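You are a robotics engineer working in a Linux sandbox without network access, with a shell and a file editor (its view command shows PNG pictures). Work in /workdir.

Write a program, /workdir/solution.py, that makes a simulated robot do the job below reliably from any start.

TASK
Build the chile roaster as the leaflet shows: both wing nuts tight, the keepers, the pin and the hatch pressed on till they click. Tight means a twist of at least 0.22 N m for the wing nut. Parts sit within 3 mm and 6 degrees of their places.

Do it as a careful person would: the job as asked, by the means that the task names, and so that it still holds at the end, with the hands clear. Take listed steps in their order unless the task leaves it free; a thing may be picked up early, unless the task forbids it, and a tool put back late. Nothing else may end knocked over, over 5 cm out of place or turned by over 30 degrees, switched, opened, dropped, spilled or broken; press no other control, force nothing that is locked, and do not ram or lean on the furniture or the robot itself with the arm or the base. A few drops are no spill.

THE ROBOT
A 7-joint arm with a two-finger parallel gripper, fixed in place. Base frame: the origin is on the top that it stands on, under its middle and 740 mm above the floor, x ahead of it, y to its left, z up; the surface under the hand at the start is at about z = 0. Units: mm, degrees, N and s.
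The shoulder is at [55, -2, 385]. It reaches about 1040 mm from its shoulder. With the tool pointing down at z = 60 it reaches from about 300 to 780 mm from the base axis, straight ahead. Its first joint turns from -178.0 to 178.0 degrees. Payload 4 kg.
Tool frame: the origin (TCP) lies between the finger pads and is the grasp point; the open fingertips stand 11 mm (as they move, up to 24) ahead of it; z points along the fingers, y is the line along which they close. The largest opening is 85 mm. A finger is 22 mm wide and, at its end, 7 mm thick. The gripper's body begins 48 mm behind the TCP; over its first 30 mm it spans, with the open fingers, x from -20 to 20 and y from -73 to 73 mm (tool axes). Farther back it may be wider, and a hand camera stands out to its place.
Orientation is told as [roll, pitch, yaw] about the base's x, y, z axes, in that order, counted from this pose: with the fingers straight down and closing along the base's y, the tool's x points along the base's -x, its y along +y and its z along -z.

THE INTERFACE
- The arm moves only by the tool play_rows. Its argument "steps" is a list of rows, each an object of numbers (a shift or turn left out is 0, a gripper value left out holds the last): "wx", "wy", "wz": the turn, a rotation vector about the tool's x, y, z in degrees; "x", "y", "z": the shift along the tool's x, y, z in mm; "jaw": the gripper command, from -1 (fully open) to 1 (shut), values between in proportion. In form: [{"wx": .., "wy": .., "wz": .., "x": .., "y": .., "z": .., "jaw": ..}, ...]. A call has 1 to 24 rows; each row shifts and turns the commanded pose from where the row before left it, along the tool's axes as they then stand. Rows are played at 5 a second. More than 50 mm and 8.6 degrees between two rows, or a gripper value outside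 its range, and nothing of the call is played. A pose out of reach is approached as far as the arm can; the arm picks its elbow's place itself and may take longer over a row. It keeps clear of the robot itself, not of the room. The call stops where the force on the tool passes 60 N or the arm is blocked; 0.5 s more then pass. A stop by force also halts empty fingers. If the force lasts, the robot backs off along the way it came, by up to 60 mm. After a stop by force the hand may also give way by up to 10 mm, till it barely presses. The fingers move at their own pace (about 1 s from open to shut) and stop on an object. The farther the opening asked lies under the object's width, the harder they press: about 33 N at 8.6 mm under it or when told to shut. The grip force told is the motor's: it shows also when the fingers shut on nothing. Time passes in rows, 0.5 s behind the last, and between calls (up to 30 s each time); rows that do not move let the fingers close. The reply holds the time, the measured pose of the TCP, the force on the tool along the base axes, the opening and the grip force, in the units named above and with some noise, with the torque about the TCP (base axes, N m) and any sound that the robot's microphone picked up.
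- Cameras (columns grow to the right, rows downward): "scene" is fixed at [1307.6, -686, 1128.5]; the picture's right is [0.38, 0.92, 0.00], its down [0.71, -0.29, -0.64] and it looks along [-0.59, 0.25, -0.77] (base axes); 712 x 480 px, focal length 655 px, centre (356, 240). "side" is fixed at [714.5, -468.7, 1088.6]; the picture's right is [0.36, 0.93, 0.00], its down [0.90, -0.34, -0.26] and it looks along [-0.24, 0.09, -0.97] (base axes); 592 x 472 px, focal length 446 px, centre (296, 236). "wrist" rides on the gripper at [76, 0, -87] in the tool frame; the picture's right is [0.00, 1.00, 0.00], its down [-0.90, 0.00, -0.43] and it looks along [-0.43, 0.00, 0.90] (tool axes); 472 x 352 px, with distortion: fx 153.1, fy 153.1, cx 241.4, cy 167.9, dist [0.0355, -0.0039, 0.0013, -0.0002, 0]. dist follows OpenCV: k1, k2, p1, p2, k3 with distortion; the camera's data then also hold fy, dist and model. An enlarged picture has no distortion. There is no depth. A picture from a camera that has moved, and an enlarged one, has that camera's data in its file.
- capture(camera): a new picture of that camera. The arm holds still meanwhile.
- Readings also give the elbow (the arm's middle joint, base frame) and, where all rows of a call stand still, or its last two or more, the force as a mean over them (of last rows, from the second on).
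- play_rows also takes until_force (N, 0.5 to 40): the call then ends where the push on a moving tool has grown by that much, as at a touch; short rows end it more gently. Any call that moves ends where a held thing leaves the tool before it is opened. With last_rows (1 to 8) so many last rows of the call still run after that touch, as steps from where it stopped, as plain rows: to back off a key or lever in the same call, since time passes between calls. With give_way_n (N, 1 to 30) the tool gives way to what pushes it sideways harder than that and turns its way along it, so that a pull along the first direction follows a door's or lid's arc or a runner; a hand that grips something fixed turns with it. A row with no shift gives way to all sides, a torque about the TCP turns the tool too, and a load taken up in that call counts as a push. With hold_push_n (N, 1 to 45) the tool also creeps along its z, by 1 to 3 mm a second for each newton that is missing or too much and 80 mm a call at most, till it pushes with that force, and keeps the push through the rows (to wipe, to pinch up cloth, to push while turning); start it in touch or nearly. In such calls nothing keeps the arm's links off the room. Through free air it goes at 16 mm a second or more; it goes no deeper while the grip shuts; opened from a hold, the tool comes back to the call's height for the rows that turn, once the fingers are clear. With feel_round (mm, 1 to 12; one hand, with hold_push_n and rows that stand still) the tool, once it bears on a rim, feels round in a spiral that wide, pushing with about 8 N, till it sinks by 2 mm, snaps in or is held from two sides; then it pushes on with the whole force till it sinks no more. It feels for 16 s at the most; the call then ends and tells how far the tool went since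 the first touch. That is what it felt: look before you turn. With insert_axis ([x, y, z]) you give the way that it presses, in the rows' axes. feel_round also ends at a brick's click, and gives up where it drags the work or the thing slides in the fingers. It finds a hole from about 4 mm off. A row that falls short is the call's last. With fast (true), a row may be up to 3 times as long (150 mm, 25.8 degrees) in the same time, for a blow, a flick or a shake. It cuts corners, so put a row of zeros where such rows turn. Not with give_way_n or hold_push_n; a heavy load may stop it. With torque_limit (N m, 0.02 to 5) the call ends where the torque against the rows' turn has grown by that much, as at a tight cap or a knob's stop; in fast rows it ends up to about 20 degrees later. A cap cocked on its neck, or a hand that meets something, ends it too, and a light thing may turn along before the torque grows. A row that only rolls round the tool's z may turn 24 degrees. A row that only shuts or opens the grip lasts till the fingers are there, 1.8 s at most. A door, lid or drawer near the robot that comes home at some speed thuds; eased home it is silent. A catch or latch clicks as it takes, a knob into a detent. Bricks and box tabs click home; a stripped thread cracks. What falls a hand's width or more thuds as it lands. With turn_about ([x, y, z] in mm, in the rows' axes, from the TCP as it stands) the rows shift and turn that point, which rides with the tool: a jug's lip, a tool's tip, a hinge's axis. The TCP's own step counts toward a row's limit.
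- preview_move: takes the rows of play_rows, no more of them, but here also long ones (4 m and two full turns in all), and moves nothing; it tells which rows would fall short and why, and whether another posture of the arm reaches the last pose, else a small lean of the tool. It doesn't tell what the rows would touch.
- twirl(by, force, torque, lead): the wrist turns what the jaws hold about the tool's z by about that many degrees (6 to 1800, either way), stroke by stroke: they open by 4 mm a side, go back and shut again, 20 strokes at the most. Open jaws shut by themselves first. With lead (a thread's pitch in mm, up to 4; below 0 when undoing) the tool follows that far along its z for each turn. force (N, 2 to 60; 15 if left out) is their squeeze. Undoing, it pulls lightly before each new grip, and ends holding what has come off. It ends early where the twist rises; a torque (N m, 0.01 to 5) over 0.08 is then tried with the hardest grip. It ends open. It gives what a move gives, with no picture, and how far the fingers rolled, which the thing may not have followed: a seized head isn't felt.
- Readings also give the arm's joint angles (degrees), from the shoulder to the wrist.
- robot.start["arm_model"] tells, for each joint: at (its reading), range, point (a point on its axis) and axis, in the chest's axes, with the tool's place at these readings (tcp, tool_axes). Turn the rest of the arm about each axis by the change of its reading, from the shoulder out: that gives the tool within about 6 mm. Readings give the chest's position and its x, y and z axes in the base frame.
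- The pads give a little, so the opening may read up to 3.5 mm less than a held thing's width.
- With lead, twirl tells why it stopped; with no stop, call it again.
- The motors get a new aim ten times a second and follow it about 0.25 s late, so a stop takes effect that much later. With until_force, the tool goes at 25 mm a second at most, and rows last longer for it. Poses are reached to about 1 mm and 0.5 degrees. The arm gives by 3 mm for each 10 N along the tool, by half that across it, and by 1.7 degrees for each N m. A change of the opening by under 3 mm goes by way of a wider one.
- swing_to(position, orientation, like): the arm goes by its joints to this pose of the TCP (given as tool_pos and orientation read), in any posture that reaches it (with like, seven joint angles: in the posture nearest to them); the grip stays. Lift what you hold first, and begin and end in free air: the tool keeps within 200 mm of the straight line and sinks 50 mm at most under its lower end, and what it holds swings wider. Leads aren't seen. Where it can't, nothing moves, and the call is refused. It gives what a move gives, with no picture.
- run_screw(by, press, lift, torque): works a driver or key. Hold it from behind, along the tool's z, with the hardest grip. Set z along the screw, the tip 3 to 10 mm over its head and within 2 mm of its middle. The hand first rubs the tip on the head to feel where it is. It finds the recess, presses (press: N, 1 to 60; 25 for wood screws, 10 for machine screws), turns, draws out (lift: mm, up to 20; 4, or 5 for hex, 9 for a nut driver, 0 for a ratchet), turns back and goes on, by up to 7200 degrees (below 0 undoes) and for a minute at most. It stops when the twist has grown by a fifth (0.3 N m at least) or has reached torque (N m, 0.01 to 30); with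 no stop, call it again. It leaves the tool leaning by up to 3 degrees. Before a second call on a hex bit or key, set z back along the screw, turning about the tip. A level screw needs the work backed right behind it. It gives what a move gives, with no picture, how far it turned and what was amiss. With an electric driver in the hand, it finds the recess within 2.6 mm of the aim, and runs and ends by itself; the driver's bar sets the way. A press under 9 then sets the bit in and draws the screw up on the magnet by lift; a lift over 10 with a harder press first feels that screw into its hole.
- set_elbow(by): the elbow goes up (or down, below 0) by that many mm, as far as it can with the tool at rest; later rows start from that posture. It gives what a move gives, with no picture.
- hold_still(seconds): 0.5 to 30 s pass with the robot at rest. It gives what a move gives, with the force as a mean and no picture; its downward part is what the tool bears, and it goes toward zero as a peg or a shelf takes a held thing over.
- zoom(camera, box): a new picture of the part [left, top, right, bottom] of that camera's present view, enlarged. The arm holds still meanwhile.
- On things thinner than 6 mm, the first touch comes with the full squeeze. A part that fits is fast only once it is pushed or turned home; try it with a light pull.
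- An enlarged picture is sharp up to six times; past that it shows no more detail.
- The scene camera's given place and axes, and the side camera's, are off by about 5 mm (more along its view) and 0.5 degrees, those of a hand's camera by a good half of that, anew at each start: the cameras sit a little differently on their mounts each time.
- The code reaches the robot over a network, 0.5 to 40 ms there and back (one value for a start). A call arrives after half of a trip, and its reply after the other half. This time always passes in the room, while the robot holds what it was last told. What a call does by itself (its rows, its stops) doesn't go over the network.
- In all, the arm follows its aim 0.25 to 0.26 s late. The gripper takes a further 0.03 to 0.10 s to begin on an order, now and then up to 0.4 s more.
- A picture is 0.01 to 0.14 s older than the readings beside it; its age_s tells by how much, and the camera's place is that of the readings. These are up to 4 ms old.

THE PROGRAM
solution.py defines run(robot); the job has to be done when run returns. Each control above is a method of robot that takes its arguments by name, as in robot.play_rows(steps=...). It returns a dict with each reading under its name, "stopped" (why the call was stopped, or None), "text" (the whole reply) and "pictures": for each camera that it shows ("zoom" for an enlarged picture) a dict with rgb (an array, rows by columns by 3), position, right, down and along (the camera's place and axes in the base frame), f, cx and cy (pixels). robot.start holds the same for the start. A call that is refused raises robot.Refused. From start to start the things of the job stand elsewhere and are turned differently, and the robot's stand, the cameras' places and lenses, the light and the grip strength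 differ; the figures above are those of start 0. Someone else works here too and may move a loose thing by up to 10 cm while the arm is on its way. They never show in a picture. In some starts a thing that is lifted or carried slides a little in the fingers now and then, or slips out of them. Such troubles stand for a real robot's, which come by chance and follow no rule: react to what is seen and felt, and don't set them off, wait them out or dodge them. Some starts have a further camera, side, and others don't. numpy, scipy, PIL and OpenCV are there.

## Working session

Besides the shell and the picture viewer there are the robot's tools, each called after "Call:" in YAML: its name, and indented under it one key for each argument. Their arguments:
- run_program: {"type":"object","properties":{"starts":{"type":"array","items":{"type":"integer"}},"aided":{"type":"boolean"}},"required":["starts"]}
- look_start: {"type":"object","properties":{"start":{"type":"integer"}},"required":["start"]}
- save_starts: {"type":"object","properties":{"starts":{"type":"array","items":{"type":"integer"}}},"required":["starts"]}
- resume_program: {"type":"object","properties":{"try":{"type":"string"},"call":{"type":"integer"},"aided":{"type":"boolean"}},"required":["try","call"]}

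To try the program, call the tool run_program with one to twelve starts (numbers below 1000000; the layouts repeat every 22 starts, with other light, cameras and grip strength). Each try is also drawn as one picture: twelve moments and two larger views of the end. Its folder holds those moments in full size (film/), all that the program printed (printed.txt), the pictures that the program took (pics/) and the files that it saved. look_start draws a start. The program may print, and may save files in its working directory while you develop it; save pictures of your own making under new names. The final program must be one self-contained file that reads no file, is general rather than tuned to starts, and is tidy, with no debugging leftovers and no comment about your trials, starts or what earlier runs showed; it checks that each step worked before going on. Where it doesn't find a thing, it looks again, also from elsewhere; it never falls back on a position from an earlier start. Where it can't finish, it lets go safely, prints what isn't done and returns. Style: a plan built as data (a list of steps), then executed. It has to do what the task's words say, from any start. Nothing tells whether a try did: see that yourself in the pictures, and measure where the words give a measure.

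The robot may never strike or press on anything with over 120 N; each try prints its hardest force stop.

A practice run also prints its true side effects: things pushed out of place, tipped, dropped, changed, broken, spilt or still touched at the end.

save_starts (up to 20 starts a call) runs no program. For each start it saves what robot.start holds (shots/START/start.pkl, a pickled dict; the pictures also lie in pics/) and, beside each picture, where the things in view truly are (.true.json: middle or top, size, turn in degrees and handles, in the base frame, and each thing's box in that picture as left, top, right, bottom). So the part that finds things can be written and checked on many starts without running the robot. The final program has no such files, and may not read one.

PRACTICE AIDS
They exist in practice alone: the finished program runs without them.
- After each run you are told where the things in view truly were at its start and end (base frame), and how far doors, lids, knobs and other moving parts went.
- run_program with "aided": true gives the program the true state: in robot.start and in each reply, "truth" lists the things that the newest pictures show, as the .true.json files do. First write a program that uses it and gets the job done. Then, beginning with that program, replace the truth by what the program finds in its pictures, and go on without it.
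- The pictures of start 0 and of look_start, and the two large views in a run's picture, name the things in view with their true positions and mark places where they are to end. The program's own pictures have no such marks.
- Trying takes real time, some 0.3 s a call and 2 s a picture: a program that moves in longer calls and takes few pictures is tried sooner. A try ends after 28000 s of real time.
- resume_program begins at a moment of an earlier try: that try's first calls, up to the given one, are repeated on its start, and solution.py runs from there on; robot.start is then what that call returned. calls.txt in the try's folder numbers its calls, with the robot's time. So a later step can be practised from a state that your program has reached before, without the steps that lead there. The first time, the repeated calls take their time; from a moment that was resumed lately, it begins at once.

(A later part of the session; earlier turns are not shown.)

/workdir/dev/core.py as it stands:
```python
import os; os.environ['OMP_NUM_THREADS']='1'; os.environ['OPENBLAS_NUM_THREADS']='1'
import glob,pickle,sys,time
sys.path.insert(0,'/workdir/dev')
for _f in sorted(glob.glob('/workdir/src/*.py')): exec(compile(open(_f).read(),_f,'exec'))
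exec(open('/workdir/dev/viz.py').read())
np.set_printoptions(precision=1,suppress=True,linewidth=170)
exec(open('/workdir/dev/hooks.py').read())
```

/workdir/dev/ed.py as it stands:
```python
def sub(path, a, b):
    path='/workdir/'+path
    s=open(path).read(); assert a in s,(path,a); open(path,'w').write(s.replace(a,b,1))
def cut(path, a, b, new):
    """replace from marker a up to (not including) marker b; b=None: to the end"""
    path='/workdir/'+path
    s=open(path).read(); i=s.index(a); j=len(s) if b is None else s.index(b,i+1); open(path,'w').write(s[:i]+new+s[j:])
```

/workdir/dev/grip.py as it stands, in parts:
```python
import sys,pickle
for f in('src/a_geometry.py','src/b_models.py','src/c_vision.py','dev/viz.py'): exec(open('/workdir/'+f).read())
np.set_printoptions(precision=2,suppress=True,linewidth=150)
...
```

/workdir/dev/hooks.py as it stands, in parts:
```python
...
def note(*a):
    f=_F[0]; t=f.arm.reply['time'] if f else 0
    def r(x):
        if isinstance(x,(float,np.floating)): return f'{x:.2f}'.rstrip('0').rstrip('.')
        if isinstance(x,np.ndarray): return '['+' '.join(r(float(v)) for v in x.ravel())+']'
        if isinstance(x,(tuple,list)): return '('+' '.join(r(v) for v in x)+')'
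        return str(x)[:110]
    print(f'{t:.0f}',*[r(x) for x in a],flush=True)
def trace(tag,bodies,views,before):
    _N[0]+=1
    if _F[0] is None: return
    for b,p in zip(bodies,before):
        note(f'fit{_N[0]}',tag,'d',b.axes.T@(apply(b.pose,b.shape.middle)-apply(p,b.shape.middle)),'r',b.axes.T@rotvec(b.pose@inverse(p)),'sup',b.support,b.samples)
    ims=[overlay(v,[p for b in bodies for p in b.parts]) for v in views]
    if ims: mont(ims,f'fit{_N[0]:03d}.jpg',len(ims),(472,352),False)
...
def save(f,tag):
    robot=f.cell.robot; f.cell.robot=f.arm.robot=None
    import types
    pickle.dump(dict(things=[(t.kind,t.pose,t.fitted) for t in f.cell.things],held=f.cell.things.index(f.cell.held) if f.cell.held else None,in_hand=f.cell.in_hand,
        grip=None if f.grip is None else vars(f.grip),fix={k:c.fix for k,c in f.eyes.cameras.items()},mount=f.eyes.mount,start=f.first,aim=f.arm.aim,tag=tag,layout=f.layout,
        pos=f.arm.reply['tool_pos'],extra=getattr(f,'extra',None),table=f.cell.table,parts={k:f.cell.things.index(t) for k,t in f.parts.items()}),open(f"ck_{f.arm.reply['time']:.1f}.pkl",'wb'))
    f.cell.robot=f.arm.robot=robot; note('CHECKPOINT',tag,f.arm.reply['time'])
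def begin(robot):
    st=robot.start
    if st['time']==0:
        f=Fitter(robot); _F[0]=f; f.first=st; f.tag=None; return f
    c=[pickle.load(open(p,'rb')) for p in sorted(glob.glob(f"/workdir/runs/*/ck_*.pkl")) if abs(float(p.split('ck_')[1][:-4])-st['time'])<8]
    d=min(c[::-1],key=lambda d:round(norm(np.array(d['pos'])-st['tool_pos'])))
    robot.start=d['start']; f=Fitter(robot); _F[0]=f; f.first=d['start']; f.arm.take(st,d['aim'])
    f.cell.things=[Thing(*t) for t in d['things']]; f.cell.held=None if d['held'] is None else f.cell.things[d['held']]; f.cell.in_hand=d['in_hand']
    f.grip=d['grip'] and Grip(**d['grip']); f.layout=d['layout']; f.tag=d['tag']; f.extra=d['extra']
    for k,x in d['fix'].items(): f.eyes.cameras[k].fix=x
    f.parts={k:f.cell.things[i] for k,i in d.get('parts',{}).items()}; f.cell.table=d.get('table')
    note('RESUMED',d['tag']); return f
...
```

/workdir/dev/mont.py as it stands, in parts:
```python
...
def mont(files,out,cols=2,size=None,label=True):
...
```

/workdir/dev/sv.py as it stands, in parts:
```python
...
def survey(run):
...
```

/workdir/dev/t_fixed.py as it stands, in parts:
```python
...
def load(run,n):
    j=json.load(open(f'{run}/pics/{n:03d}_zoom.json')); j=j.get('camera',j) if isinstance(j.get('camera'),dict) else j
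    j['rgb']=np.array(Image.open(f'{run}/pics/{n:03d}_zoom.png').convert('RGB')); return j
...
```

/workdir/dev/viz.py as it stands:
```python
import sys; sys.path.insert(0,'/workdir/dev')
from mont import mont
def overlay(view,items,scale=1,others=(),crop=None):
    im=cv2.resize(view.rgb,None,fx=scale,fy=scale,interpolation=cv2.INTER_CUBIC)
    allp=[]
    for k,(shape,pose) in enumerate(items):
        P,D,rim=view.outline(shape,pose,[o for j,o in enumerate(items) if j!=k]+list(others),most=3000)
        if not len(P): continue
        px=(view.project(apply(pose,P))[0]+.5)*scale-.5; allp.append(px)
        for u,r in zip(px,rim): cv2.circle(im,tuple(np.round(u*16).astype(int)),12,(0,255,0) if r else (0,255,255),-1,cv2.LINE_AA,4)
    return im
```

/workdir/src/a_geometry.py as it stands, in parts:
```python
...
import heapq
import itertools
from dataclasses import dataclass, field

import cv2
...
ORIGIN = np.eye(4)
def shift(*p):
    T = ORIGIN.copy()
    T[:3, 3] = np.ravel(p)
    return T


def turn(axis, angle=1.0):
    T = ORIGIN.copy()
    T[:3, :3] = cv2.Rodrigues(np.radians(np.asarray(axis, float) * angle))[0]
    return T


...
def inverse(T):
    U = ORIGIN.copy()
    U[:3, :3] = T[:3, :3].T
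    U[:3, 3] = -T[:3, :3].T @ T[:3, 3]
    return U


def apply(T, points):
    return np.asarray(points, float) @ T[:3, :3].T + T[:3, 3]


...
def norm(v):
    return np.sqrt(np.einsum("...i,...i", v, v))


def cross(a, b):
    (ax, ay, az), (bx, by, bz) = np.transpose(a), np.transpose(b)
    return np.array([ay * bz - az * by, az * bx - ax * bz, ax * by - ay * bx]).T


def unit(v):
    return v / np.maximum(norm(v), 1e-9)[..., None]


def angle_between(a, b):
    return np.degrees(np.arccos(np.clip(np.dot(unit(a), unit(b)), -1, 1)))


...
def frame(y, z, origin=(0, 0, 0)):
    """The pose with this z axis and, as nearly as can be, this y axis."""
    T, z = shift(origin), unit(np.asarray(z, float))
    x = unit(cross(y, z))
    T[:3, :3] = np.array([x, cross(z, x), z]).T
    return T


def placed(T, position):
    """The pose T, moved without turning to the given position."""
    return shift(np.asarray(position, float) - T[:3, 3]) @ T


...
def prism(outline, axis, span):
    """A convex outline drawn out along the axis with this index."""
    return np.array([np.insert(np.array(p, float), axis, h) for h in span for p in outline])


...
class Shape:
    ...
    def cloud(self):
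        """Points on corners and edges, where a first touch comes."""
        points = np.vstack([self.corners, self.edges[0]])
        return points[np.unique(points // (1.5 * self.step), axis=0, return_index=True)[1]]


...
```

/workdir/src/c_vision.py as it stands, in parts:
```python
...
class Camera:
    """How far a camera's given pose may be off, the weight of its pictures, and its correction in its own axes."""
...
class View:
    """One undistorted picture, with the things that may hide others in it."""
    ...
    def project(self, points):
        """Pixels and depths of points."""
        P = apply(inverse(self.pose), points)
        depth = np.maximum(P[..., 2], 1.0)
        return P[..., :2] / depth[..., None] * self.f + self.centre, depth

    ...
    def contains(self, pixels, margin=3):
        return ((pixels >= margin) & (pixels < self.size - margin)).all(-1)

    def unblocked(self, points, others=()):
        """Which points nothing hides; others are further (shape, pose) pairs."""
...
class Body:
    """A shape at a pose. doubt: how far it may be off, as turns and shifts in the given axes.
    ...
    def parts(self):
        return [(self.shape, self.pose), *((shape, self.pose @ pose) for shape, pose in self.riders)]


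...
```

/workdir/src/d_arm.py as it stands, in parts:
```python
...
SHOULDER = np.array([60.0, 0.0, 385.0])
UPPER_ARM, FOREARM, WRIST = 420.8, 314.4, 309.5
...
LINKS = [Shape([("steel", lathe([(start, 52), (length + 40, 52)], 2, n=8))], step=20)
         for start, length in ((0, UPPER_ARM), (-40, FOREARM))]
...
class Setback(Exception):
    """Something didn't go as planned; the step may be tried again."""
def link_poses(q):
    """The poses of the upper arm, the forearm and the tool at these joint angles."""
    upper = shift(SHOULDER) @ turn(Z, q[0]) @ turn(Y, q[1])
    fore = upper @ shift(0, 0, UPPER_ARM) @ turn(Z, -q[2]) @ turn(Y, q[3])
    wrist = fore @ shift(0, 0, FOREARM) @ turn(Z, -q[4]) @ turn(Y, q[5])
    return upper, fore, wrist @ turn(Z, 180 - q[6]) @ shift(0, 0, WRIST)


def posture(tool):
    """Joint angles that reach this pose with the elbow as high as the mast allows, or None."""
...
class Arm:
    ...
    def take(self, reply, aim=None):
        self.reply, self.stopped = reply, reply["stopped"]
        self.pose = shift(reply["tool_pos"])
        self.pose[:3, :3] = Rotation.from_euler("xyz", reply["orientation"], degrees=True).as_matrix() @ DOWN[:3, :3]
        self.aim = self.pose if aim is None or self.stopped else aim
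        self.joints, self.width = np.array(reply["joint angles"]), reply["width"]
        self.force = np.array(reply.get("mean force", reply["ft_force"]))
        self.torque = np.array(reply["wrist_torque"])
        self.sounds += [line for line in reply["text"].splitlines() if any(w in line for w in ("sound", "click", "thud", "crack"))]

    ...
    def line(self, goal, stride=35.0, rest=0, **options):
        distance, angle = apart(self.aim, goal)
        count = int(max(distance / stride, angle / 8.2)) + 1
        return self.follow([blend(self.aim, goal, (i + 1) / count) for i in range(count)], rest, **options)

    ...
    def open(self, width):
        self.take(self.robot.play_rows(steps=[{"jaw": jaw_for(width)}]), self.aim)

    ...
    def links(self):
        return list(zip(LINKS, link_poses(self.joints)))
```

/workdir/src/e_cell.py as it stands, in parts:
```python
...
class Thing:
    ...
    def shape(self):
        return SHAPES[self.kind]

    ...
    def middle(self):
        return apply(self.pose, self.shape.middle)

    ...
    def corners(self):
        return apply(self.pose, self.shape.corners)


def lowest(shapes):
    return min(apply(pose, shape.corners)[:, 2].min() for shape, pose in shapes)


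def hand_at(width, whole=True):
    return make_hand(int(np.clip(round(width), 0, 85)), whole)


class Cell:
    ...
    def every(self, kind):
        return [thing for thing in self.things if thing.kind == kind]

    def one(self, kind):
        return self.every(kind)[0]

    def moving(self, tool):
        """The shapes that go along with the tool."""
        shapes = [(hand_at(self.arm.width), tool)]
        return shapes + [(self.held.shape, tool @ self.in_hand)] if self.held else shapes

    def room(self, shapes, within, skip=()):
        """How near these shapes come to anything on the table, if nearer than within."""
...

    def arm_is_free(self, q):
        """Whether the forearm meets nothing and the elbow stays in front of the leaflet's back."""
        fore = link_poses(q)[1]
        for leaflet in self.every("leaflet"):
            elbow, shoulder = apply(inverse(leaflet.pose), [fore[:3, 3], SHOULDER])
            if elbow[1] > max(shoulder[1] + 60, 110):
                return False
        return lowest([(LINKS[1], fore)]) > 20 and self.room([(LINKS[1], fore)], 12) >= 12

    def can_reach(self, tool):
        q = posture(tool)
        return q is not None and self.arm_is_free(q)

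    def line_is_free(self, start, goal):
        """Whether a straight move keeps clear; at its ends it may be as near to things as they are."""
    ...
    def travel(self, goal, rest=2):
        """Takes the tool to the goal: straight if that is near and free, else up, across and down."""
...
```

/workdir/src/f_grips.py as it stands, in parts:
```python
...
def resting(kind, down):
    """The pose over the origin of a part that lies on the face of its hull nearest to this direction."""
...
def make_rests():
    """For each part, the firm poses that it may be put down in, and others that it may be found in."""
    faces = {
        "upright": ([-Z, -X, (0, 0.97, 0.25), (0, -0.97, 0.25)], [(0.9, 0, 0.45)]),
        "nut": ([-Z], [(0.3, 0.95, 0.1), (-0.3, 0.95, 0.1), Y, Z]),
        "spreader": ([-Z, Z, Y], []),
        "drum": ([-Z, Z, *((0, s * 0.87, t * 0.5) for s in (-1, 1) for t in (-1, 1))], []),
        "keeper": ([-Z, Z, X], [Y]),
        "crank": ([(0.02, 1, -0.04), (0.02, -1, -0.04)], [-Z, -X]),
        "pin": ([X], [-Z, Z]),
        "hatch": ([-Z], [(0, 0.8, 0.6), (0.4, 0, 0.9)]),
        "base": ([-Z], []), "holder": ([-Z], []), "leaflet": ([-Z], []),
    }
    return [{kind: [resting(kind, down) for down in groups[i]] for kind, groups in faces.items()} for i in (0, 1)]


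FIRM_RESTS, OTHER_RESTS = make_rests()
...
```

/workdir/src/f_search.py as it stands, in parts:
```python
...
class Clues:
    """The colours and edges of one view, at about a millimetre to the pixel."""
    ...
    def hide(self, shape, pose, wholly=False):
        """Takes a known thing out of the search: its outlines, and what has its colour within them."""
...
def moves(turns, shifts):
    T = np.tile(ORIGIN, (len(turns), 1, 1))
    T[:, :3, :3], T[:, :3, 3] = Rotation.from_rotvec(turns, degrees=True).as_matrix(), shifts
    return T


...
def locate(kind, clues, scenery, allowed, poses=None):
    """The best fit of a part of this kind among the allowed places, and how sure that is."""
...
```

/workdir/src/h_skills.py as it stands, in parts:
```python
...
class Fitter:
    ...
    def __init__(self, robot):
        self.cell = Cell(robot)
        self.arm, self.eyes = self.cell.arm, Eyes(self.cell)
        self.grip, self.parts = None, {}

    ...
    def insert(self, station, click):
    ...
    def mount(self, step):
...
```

View /tmp/m.jpg

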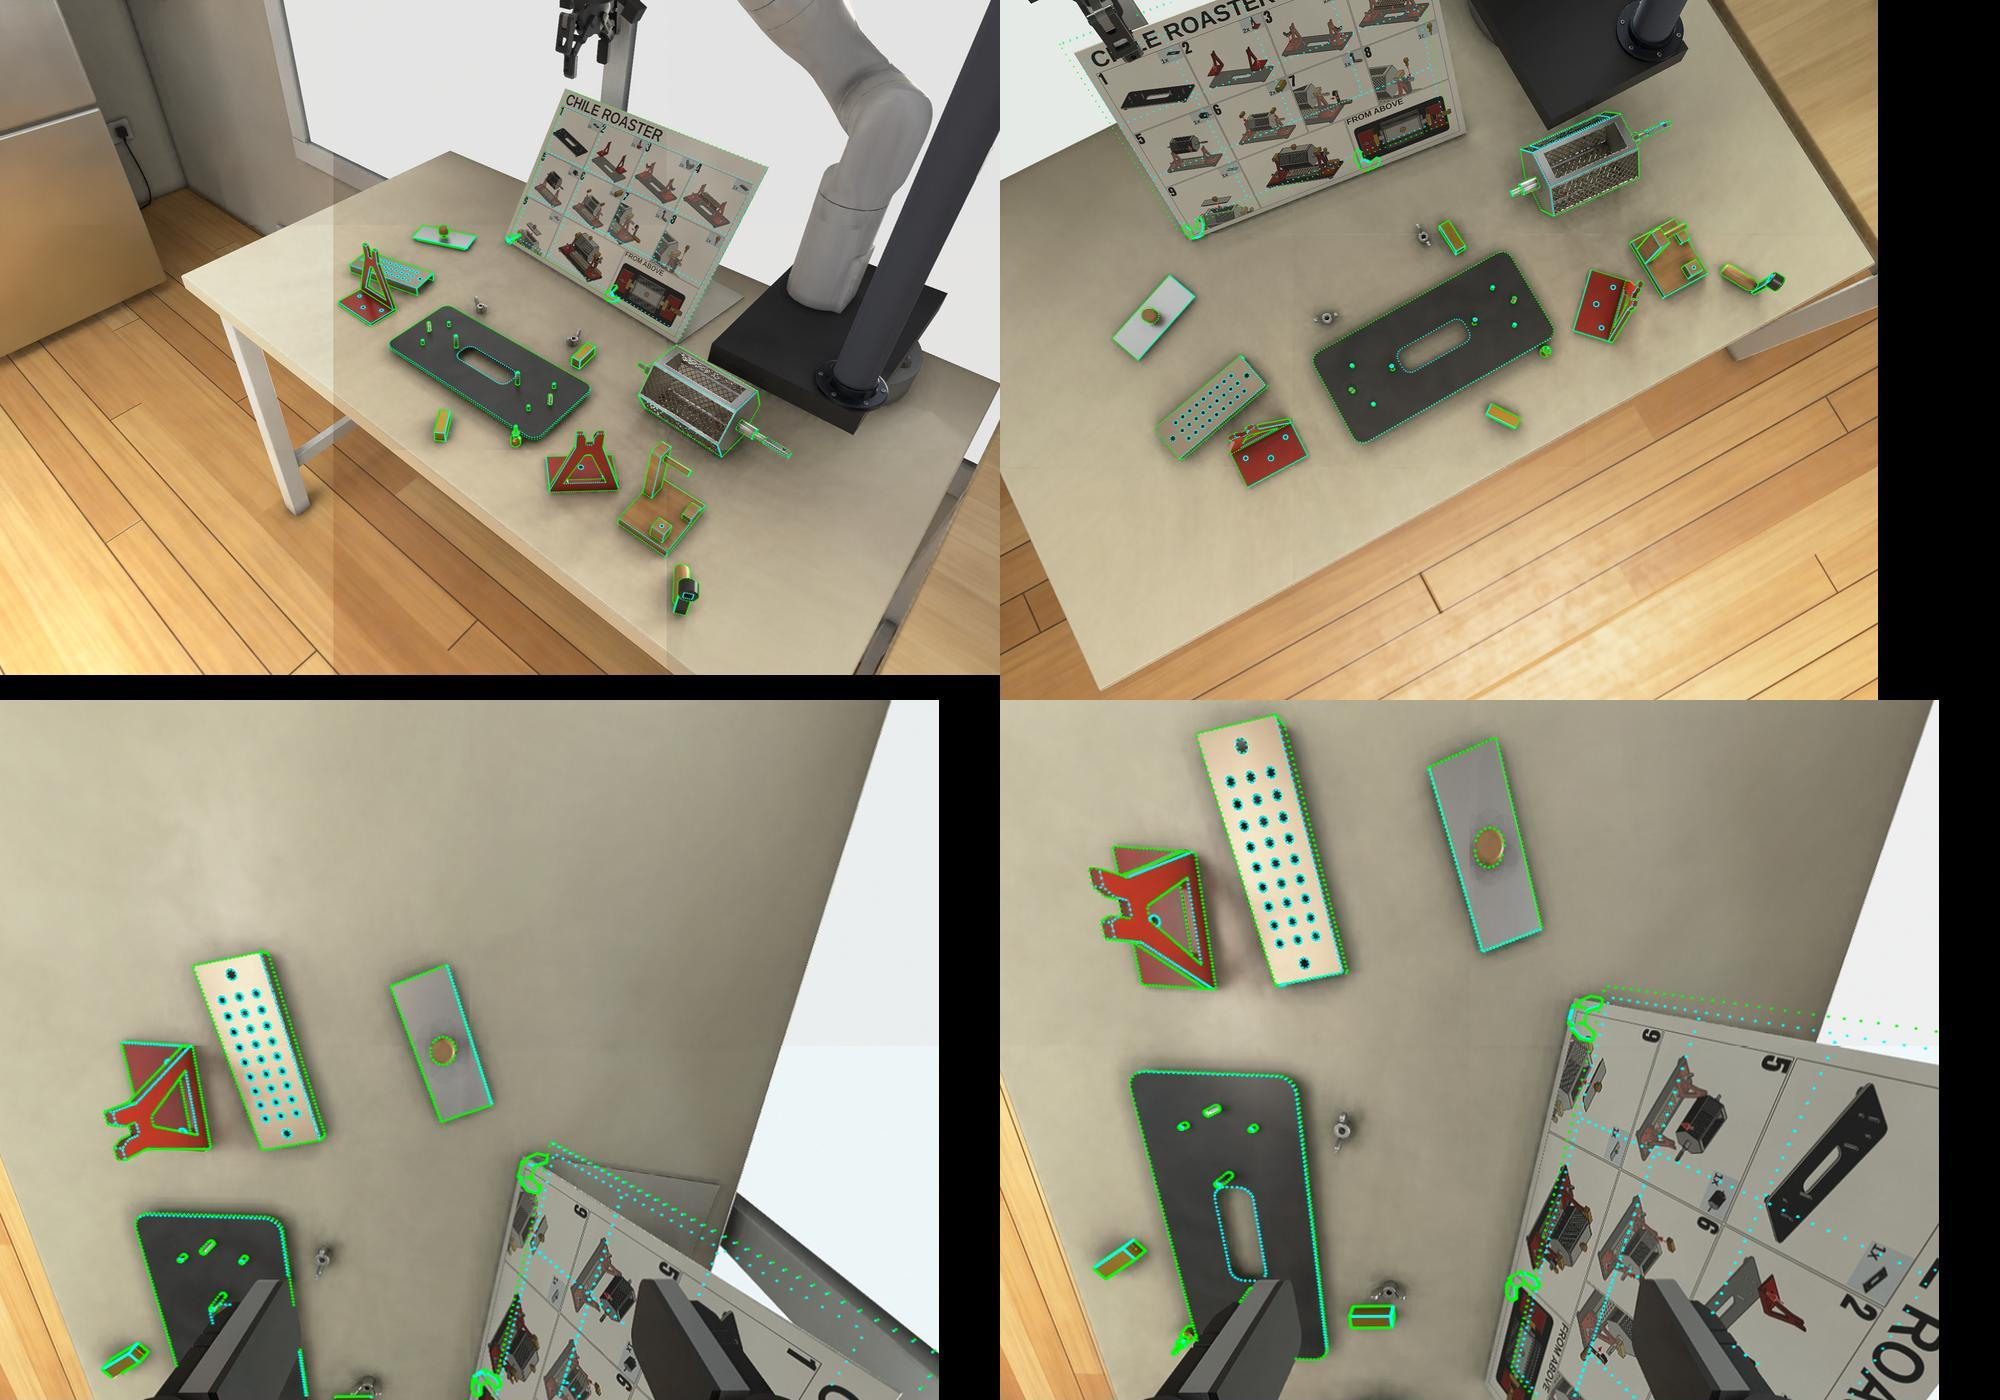

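```bash
cd /workdir; cat > src/g_eyes.py <<'E'


# ----------------------------------------------------------------------------
# Looking: enlarged pictures of things, and their poses from these.
# ----------------------------------------------------------------------------

IN_FINGERS = (3, 8, 3, 1.2, 0.6, 3)
DRUM_PLAY = (10, 0.1, 0.2, 1.0, 0.5, 0.2)
SEEN = 0.5           # the share of a thing's edges that must lie on edges in the pictures


def stitch(tiles, scale):
    """One picture of this focal length from a square of enlarged ones, evened out in brightness."""
    low = np.array([[-np.array([t["cx"], t["cy"]]) * scale / t["f"] for t in row] for row in tiles])
    high = low + [[np.array(t["rgb"].shape[1::-1]) * scale / t["f"] for t in row] for row in tiles]
    corner = np.array([low[:, 0, 0].max(), low[0, :, 1].max()])
    size = (np.array([high[:, -1, 0].min(), high[-1, :, 1].min()]) - corner).astype(int).tolist()
    canvas = np.zeros((size[1], size[0], 3), np.float32)
    for tile, start in zip(itertools.chain(*tiles), low.reshape(-1, 2)):
        ratio = scale / tile["f"]
        to = np.c_[ratio * np.eye(2), start - corner + (ratio - 1) / 2]
        part = cv2.warpAffine(np.float32(tile["rgb"]) + 1, to, size)
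        inside = cv2.warpAffine(np.ones(tile["rgb"].shape[:2], np.float32), to, size) > 0.999
        shared = inside & (canvas[..., 1] > 0) & (np.abs(part[..., 1] - 130) < 85)
        gain = np.median(canvas[shared] / part[shared], 0) if shared.sum() > 50 else 1
        canvas[inside] = part[inside] * gain
    canvas *= np.mean([tile["rgb"].mean() for tile in itertools.chain(*tiles)]) / canvas.mean()
    return {**tiles[0][0], "rgb": canvas.clip(0, 255), "f": scale, "cx": -corner[0], "cy": -corner[1]}


class Eyes:
    def __init__(self, cell):
        self.cell, self.arm = cell, cell.arm
        pictures = cell.robot.start["pictures"]
        self.fixed = [name for name in pictures if name != "wrist"]
        self.cameras = {name: Camera((0.6, 0.6, 0.6, 5, 5, 10), 0.35) for name in self.fixed}
        self.cameras["wrist"] = Camera((0.3, 0.3, 0.3, 3, 3, 4))
        self.whole = {name: View(pictures[name], self.cameras[name]) for name in pictures}
        self.mount = inverse(self.arm.pose) @ self.whole["wrist"].given

    def prospect(self, name, tool=None):
        """The whole view that a camera would have, with what of the robot stands in it."""
        view, tool = self.whole[name], self.arm.pose if tool is None else tool
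        view.blockers = [(hand_at(self.arm.width, name != "wrist"), tool)]
        if name == "wrist":
            view.given = tool @ self.mount
        else:
            view.blockers += self.arm.links()
        return view

    def enlarged(self, name, corner, size):
        area = np.r_[corner, corner + size].round().astype(int).tolist()
        return self.cell.robot.zoom(camera=name, box=area)["pictures"]["zoom"]

    def zoom(self, name, points, margin=8.0):
        """An enlarged picture that holds these points and a margin of so many mm."""
        whole = self.prospect(name)
        pixels, depth = whole.project(points)
        low, high = np.clip([pixels.min(0), pixels.max(0)], 0, whole.size)
        size = whole.size * np.clip(((high - low + 2 * margin * whole.f / np.median(depth)) / whole.size).max(), 1 / 6, 1)
        corner = np.clip((low + high - size) / 2, 0, whole.size - size)
        return View(self.enlarged(name, corner, size), self.cameras[name], whole.blockers)

    def panorama(self, name):
        """A fixed camera's whole view, or the hand's view over its fingers, enlarged tile by tile."""
        whole = self.prospect(name)
        across, down = ((0.165, 0.485), (0, 0.325)) if name == "wrist" else ((0, 0.325, 0.65),) * 2
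        tiles = [[self.enlarged(name, whole.size * (u, v), 0.35 * whole.size) for u in across] for v in down]
        return View(stitch(tiles, whole.f / 0.35), self.cameras[name], whole.blockers)

    def share_seen(self, name, thing, tool=None):
        """How much of the thing's outline the camera has in plain sight."""
        view = self.prospect(name, tool)
        points = apply(thing.pose, thing.shape.cloud[::4])
        return np.mean(view.contains(view.project(points)[0]) & view.unblocked(points, self.cell.scenery(thing)))

    def close_ups(self, thing, margin, points=None):
        """Pictures of the thing, or of these points on it, from each fixed camera that sees it and last from the hand."""
        names = [name for name in self.fixed if self.share_seen(name, thing) > 0.25]
        return [self.zoom(name, thing.corners if points is None else points, margin) for name in [*names, "wrist"]]

    def go_and_see(self, thing, distance, floor=40, spins=range(-150, 151, 30)):
        """Goes to the handiest pose over this floor from which the hand's camera sees the thing; returns whether it did."""
        cell, options = self.cell, []
        aside = cross(unit((thing.middle - SHOULDER) * (1, 1, 0)), Z)
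        for tilt, spin in itertools.product((0, 20, 40, 55, -20), spins):
            tool = turn(aside, tilt) @ frame(aside, -Z) @ turn(Z, spin)
            tool = placed(tool, thing.middle - apply(tool, apply(self.mount, (0, -0.2 * distance, distance))))
            q = posture(tool)
            if q is not None:
                steep = angle_between(apply(tool, self.mount[:3, 3]) - thing.middle, Z)
                options.append((np.abs(q - self.arm.joints).max() / 60 + (steep / 25) ** 2, tool))
        for _, tool in sorted(options, key=lambda option: option[0]):
            shapes, margin = cell.moving(tool), 25 if floor < 100 else 50
            if lowest(shapes) > floor and cell.room(shapes, margin) >= margin and cell.can_reach(tool):
                if self.share_seen("wrist", thing, tool) > 0.5:
                    cell.travel(tool)
                    return True
        return False

    def come_to_see(self, thing):
        """Moves the hand, by a little if that will do, to where its camera sees the thing from near."""
        cell, here = self.cell, self.arm.pose
        over = thing.corners[:, 2].max() - lowest(cell.moving(here))
        options = []
        for x, y, z in itertools.product((0, -35, 35, -70), (0, -30, 30), (14, 45)):
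            move = (over + z) * Z + (here[:3, :2] @ (x, y)) * (1, 1, 0)
            if norm(here[:2, 3] + move[:2] - thing.middle[:2]) < 110:
                options.append((norm(move) / 400 - self.share_seen("wrist", thing, shift(move) @ here), shift(move) @ here))
        for cost, tool in sorted(options, key=lambda option: option[0]):
            if cost < -0.45 and cell.can_reach(tool) and cell.room(cell.moving(tool), 4) >= 4 and cell.line_is_free(here, tool):
                return self.arm.move(tool, rest=2)
        if not any(self.go_and_see(thing, distance) for distance in (180, 230, 300)):
            raise Setback(f"there is no place from which to see the {thing.kind}")

    def refit(self, thing, views, doubt=ON_TABLE, axes=np.eye(3), reach=8.0, pose=None):
        body = Body(thing.shape, thing.pose if pose is None else pose, doubt, axes)
        fit([body], views, self.cell.scenery(thing), reach=reach)
        trace(thing.kind, [body], views, [thing.pose])
        return body

    def refit_build(self, views, *but):
        """Finds the base again by all that is fast on it; returns whether it was seen."""
        cell, base = self.cell, self.cell.one("base")
        fast = [thing for thing in cell.things if thing.fitted and thing.kind in ("upright", "spreader", "keeper") and thing not in but]
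        body = Body(base.shape, base.pose, (0.01, 0.01, 0.6, 3, 3, 0.01), riders=[(t.shape, inverse(base.pose) @ t.pose) for t in fast])
        fit([body], views, cell.scenery(base, *fast), reach=6)
        trace("build", [body], views, [base.pose])
        if body.support > 0.45:
            cell.move_build(body.pose)
        return body.support > 0.45

    def confirm(self, thing):
        """Finds a loose thing again from where the hand is."""
        views = [self.zoom("wrist", thing.corners, 12)]
        body = self.refit(thing, views, ON_TABLE if thing.lies_flat else (2, 2, 6, 3, 3, 1))
        if body.support < SEEN:
            raise Setback(f"the {thing.kind} isn't where it was")
        thing.pose = body.pose

    def examine(self, drum):
        """Finds how the drum lies in its forks."""
        self.come_to_see(drum)
        views = self.close_ups(drum, 15)
        self.refit_build(views)
        body = self.refit(drum, views, DRUM_PLAY, drum.pose[:3, :3], 6)
        if body.support < SEEN:
            raise Setback("the drum isn't seen in its forks")
        drum.pose = body.pose

    def sight(self, station):
        """Finds the thing in the fingers, and what it goes on, in the same pictures."""
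        cell, thing, tool = self.cell, self.cell.held, self.arm.pose
        views = self.close_ups(thing, 25)
        if station.host.fitted and not self.refit_build(views):
            raise Setback("the base isn't where it was")
        bodies = []
        for slide, swing in itertools.product((0, 7), (0, -15, 15)):
            guess = tool @ shift(0, 0, slide) @ turn(Y, swing) @ cell.in_hand
            bodies.append(self.refit(thing, views, IN_FINGERS, tool[:3, :3], 6, guess))
            if bodies[-1].support > 0.65:
                break
        body = max(bodies, key=lambda body: body.support + 0.04 * (body is bodies[0]))
        if body.support < 0.4:
            raise Setback(f"the {thing.kind} isn't seen in the fingers")
        thing.pose, cell.in_hand = body.pose, inverse(tool) @ body.pose
E
cat > src/g_survey.py <<'E'


# ----------------------------------------------------------------------------
# Taking stock of the table: at the start, and whenever something is amiss.
# ----------------------------------------------------------------------------

STOCK = ["base", "leaflet", "drum", "holder", "upright", "upright", "spreader", "hatch", "crank", "keeper", "keeper", "pin", "nut", "nut"]
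SURE = 0.3
ALL_CLEAR = 135.0    # nothing of the kit stands this high on the table
LOOKOUTS = [[(-320, 0), (0, 0), (320, 0)], [(470, 60), (160, -130), (-160, -130), (-470, 60)], [(-300, 130), (0, 130), (300, 130)]]


class Survey:
    def __init__(self, eyes):
        self.eyes, self.cell, self.arm = eyes, eyes.cell, eyes.arm

    def missing(self):
        return [kind for i, kind in enumerate(STOCK) if STOCK[:i].count(kind) >= len(self.cell.every(kind))]

    def spot(self, kind, clues, scenery):
        """The pose of a thing of this kind that the clues show, or None."""
        cell, poses, rng = self.cell, None, np.random.default_rng(0)
        around = cell.one("base").pose if cell.every("base") else shift(450, 0, 0) @ turn(Z, 90)
        if kind == "leaflet":
            sides = around @ moves(rng.choice([0, 180], (8000, 1)) * Z, 0)
            poses = sides @ moves(rng.uniform(-35, 35, (8000, 1)) * Z, rng.uniform((-220, 110, 0), (220, 420, 0), (8000, 3)))
        bounds = (750, 480) if kind == "base" else (640, 520 if kind == "leaflet" else 400)
        score, pose = locate(kind, clues, scenery, lambda points: (np.abs(apply(inverse(around), points)[:, :2]) < bounds).all(1), poses)
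        note("spot", kind, score, pose is not None and apply(pose, SHAPES[kind].middle), pose is not None and pose[2, :3])
        return pose if score > SURE else None

    def add(self, kind, clues):
        pose = self.spot(kind, clues, self.cell.scenery())
        if pose is not None:
            self.cell.things.append(Thing(kind, pose, fitted=kind == "base"))
            for clue in clues:
                clue.hide(SHAPES[kind], pose)
        return pose is not None

    def first_look(self):
        """Finds the base and the leaflet well enough for the arm to move; returns the fixed cameras' views."""
        cell, arm = self.cell, self.arm
        for height in (350, 450, 550):
            arm.move(placed(arm.pose, (*arm.pose[:2, 3], max(arm.pose[2, 3], height))), rest=2)
            views = [self.eyes.panorama(name) for name in self.eyes.fixed]
            for view in views if height == 350 else [*views, self.eyes.panorama("wrist")]:
                clues = [Clues(view, cell.scenery())]
                if all(self.add(kind, clues) for kind in self.missing() if kind in ("base", "leaflet")):
                    return views
        raise Setback(f"the {self.missing()[0]} isn't found")

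    def calibrate(self):
        """Corrects the hand's camera, and places the base, by views of it from several sides."""
        eyes, base, views = self.eyes, self.cell.one("base"), []
        for spin in np.array([110, 0, -110]) * (1 if self.arm.joints[6] < 0 else -1):
            if any(eyes.go_and_see(base, distance, ALL_CLEAR, [spin * share]) for share in (1, 0.7) for distance in (290, 360)):
                views.append(eyes.zoom("wrist", base.corners, 25))
        body = Body(base.shape, base.pose, (0.02, 0.02, 3, 15, 15, 0.05))
        fit([body], views, self.cell.scenery(base), reach=30)
        fit([body], views, self.cell.scenery(base), [eyes.cameras["wrist"]], 10)
        trace("calibrate", [body], views, [base.pose])
        if len(views) < 2 or body.support < SEEN:
            raise Setback("the hand's camera doesn't see the base")
        base.pose = body.pose

    def align(self, views, kinds, reach):
        """Corrects the fixed cameras by the things of these kinds."""
        things = [thing for kind in kinds for thing in self.cell.every(kind) if thing.lies_flat]
        bodies = [Body(thing.shape, thing.pose, (0.01,) * 6 if thing.fitted else (0.02, 0.02, 2, 4, 4, 0.05)) for thing in things]
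        fit(bodies, views, self.cell.scenery(*things), [self.eyes.cameras[name] for name in self.eyes.fixed], reach)
        trace("align", bodies, views, [thing.pose for thing in things])
        for thing, body in zip(things, bodies):
            thing.pose = body.pose

    def look_down_on(self, places, distance=420):
        """The hand's views of these places on the table."""
        patches = [Thing("spreader", placed(self.cell.one("base").pose, (*place[:2], 125))) for place in places]
        return [self.eyes.panorama("wrist") for patch in patches if self.eyes.go_and_see(patch, distance - 125, ALL_CLEAR + 30)]

    def tour(self, lookouts):
        places = apply(self.cell.one("base").pose, prism(lookouts, 2, [0]))
        return self.look_down_on(min(places, places[::-1], key=lambda order: norm(order[0] - self.arm.pose[:3, 3])))

    def search(self, views, kinds=STOCK):
        clues = [Clues(view, self.cell.scenery()) for view in views] if self.missing() else []
        for kind in self.missing():
            if kind in kinds:
                self.add(kind, clues)

    def search_on(self):
        """Looks again from other places for as long as something is missing."""
        for lookouts in LOOKOUTS[::-1]:
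            if self.missing():
                self.search(self.tour(lookouts) + [self.eyes.panorama(name) for name in self.eyes.fixed])

    def begin(self):
        cell = self.cell
        views = self.first_look()
        self.calibrate()
        self.align(views, ["base"], 30)
        views += self.tour(LOOKOUTS[0])
        base, leaflet = cell.one("base"), cell.one("leaflet")
        pose = self.spot("leaflet", [Clues(view, cell.scenery(leaflet)) for view in views], cell.scenery(leaflet))
        leaflet.pose = leaflet.pose if pose is None else pose
        if leaflet.pose[:3, 0] @ base.pose[:3, 0] < 0:
            base.pose = base.pose @ turn(Z, 180)
        large = ["base", "drum", "holder", "upright", "spreader", "hatch"]
        self.search(views, large)
        self.align(views, large, 6)
        self.search(views)
        self.search_on()
        cell.table = ConvexHull([thing.middle[:2] for thing in cell.things]).equations
        keep_views(views)

    def recheck(self, place):
        """Checks the build and the loose things against new views round this place, and finds what has moved."""
        cell, eyes, base = self.cell, self.eyes, self.cell.one("base")
        views = self.look_down_on([place], 330) + [eyes.panorama(name) for name in eyes.fixed]
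        if not eyes.refit_build(views):
            loose = cell.scenery(*(thing for thing in cell.things if thing.fitted))
            pose = self.spot("base", [Clues(view, loose) for view in views], loose)
            if pose is not None:
                cell.move_build(pose if pose[:3, 0] @ base.pose[:3, 0] > 0 else pose @ turn(Z, 180))
                eyes.refit_build(views)
        for thing in [thing for thing in cell.things if not thing.fitted and thing.kind not in ("stand", "leaflet")]:
            body = eyes.refit(thing, views, (0.01,) * 6, reach=2)
            if body.samples > 40 and body.support < SEEN:
                cell.things.remove(thing)
        self.search(views)
        self.search_on()
E
python - <<'E'
import sys; sys.path.insert(0,'dev')
from ed import *
sub('src/e_cell.py','''        return apply(self.pose, self.shape.corners)

''','''        return apply(self.pose, self.shape.corners)

    @property
    def lies_flat(self):
        """Whether it is in one of its usual rests on the table."""
        rests = FIRM_RESTS[self.kind] + OTHER_RESTS[self.kind]
        return any(norm(rest[2, :3] - self.pose[2, :3]) < 0.03 and abs(rest[2, 3] - self.pose[2, 3]) < 1.5 for rest in rests)

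''')
sub('src/e_cell.py','''    def moving(self''','''    def scenery(self, *but):
        return [(thing.shape, thing.pose) for thing in self.things if thing not in but]

    def move_build(self, pose):
        """Takes all that is fitted along with the base to this pose."""
        change = pose @ inverse(self.one("base").pose)
        for thing in self.things:
            if thing.fitted:
                thing.pose = change @ thing.pose

    def moving(self''')
sub('src/e_cell.py','''        return q is not None and self.arm_is_free(q)
''','''        return q is not None and self.arm_is_free(q) and self.in_front(apply(tool, [(0, 0, 0), (0, 0, -WRIST)]))
''')
cut('src/e_cell.py','    def arm_is_free','    def can_reach','''    def in_front(self, points):
        """Whether the points keep out of the unseen room behind the leaflet."""
        depths = apply(inverse(self.one("leaflet").pose), [SHOULDER, *points])[:, 1]
        return depths[1:].max() < max(depths[0] + 60, 110)

    def arm_is_free(self, q):
        fore = link_poses(q)[1]
        return self.in_front([fore[:3, 3]]) and lowest([(LINKS[1], fore)]) > 20 and self.room([(LINKS[1], fore)], 12) >= 12

''')
sub('src/f_grips.py','''        "base": ([-Z], []), "holder": ([-Z], []), "leaflet": ([-Z], []),
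    }
    return [{kind: [resting(kind, down) for down in groups[i]] for kind, groups in faces.items()} for i in (0, 1)]
''','''    }
    firm, other = ({kind: [resting(kind, down) for down in groups[i]] for kind, groups in faces.items()} for i in (0, 1))
    standing = ("base", "holder", "leaflet")
    return firm | {kind: [ORIGIN] for kind in standing}, other | {kind: [] for kind in standing}
''')
sub('src/d_arm.py','''[line for line in reply["text"].splitlines() if any(w in line for w in ("sound", "click", "thud", "crack"))]''','''[word for line in reply["text"].splitlines() if line.startswith("heard:") for word in re.findall("[a-z]+", line[6:])]''')
sub('src/a_geometry.py','import itertools\n','import itertools\nimport re\n')
sub('src/h_skills.py','''        self.grip, self.parts = None, {}''','''        self.survey, self.grip, self.parts = Survey(self.eyes), None, {}''')
E
cat >> dev/hooks.py <<'E'
def keep_views(views):
    mont([overlay(v,_F[0].cell.scenery()[1:]) for v in views],'survey.jpg',2,(1000,700),False)
    names={id(c):n for n,c in _F[0].eyes.cameras.items()}
    pickle.dump([dict(name=names[id(v.camera)],rgb=cv2.imencode('.png',v.rgb)[1],given=v.given,f=v.f,centre=v.centre,fix=v.camera.fix,blockers=[p for s,p in v.blockers]) for v in views],open('views.pkl','wb'))
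E
sed -i 's/f.first=st; f.tag=None; return f/f.first=st; f.tag=None; f.layout=None; return f/' dev/hooks.py
cat > solution.py <<'E'
exec(open('/workdir/dev/core.py').read())
def run(robot):
    f=begin(robot); t0=time.process_time()
    f.survey.begin(); f.parts['base']=f.cell.one('base')
    save(f,'surveyed'); note('missing',f.survey.missing(),'cpu',time.process_time()-t0)
E
grep -h -m3 "heard" -r runs/029_start18/*.txt runs/030_start18/*.txt | head; grep -c . runs/029_start18/calls.txt; sed -n 1,5p runs/029_start18/calls.txt | cut -c1-200
cat > /tmp/q.py <<'E'
exec(open('/workdir/dev/core.py').read())
print(FIRM_RESTS['pin'],OTHER_RESTS['crank'])
E
time python /tmp/q.py
```

```text
204
1 2.7 s swing_to
2 4.8 s swing_to
3 6.0 s play_rows
4 6.0 s zoom
5 9.8 s play_rows
[array([[  0. ,   0. ,   1. , -18.6],
       [  0. ,   1. ,  -0. ,   0. ],
       [ -1. ,   0. ,   0. ,   6.8],
       [  0. ,   0. ,   0. ,   1. ]])] [array([[  1. ,   0. ,   0. , -32.8],
       [  0. ,   1. ,   0. ,   0. ],
       [  0. ,   0. ,   1. ,  59.1],
       [  0. ,   0. ,   0. ,   1. ]]), array([[  0. ,  -0. ,  -1. , -24.1],
       [ -0. ,   1. ,  -0. ,   0. ],
       [  1. ,   0. ,   0. ,   0. ],
       [  0. ,   0. ,   0. ,   1. ]])]
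real	0m2.203s
user	0m1.762s
sys	0m0.169s
```

```bash
cd /workdir; python - <<'E'
import sys; sys.path.insert(0,'dev')
from ed import *
cut('src/g_eyes.py','def stitch(','class Eyes','''def stitch(tiles, f):
    """One picture of focal length f from a square of overlapping enlarged ones, evened out in brightness."""
    low = np.array([[-np.array([t["cx"], t["cy"]]) * f / t["f"] for t in row] for row in tiles])
    high = low + [[np.array(t["rgb"].shape[1::-1]) * f / t["f"] for t in row] for row in tiles]
    corner = np.array([low[:, 0, 0].max(), low[0, :, 1].max()])
    width, height = (np.array([high[:, -1, 0].min(), high[-1, :, 1].min()]) - corner).astype(int)
    canvas = np.zeros((height, width, 3), np.float16)
    for tile, start, end in zip(itertools.chain(*tiles), (low - corner).reshape(-1, 2), (high - corner).reshape(-1, 2)):
        (left, top), (right, bottom), ratio = np.maximum(start, 0).astype(int), end.astype(int), f / tile["f"]
        window = canvas[top:bottom, left:right]
        to = np.c_[ratio * np.eye(2), start - (left, top) + (ratio - 1) / 2]
        part = cv2.warpAffine(np.float32(tile["rgb"]) + 1, to, window.shape[1::-1], borderMode=cv2.BORDER_REPLICATE)
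        shared = (window[..., 1] > 0) & (np.abs(part[..., 1] - 130) < 85)
        window[:] = part * (np.median(window[shared] / part[shared], 0) if shared.sum() > 50 else 1)
    canvas *= np.mean([tile["rgb"].mean() for tile in itertools.chain(*tiles)]) / canvas.mean(dtype=float)
    return {**tiles[0][0], "rgb": np.minimum(canvas, 255), "f": f, "cx": -corner[0], "cy": -corner[1]}


''')
sub('solution.py',"time.process_time()-t0)","time.process_time()-t0,'rss',resource.getrusage(resource.RUSAGE_SELF).ru_maxrss//1024)")
sub('dev/core.py','import glob,','import resource,glob,')
sub('dev/hooks.py',"    for b,p in zip(bodies,before):\n","    for b,p in list(zip(bodies,before))[:1]:\n")
E
cat > /tmp/q.py <<'E'
exec(open('/workdir/dev/core.py').read())
p=pickle.load(open('shots/0/start.pkl','rb'))['pictures']['scene']
S=np.array([712,480]); tiles=[]
for v in (0,.325,.65):
    row=[]
    for u in (0,.325,.65):
        a=(S*(u,v)).round().astype(int); b=(S*(u,v)+.35*S).round().astype(int); k=712/(b[0]-a[0])
        row.append({**p,'rgb':np.uint8(cv2.resize(p['rgb'][a[1]:b[1],a[0]:b[0]],None,fx=k,fy=k)*np.random.uniform(.7,1)),'f':p['f']*k,'cx':(p['cx']-a[0])*k,'cy':(p['cy']-a[1])*k})
    tiles.append(row)
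t=time.time(); o=stitch(tiles,p['f']/.35); print(time.time()-t,o['rgb'].shape,o['cx']*.35,o['cy']*.35)
v=View(o,Camera((1,)*6)); r=cv2.resize(v.rgb,(712,480),interpolation=cv2.INTER_AREA).astype(float); print(np.abs(r*p['rgb'].mean()/r.mean()-p['rgb']).mean(), resource.getrusage(resource.RUSAGE_SELF).ru_maxrss//1024)
E
python /tmp/q.py
```

```text
0.6611588001251221 (1370, 2034, 3) 356.0 240.0
2.4909980869389043 150
```

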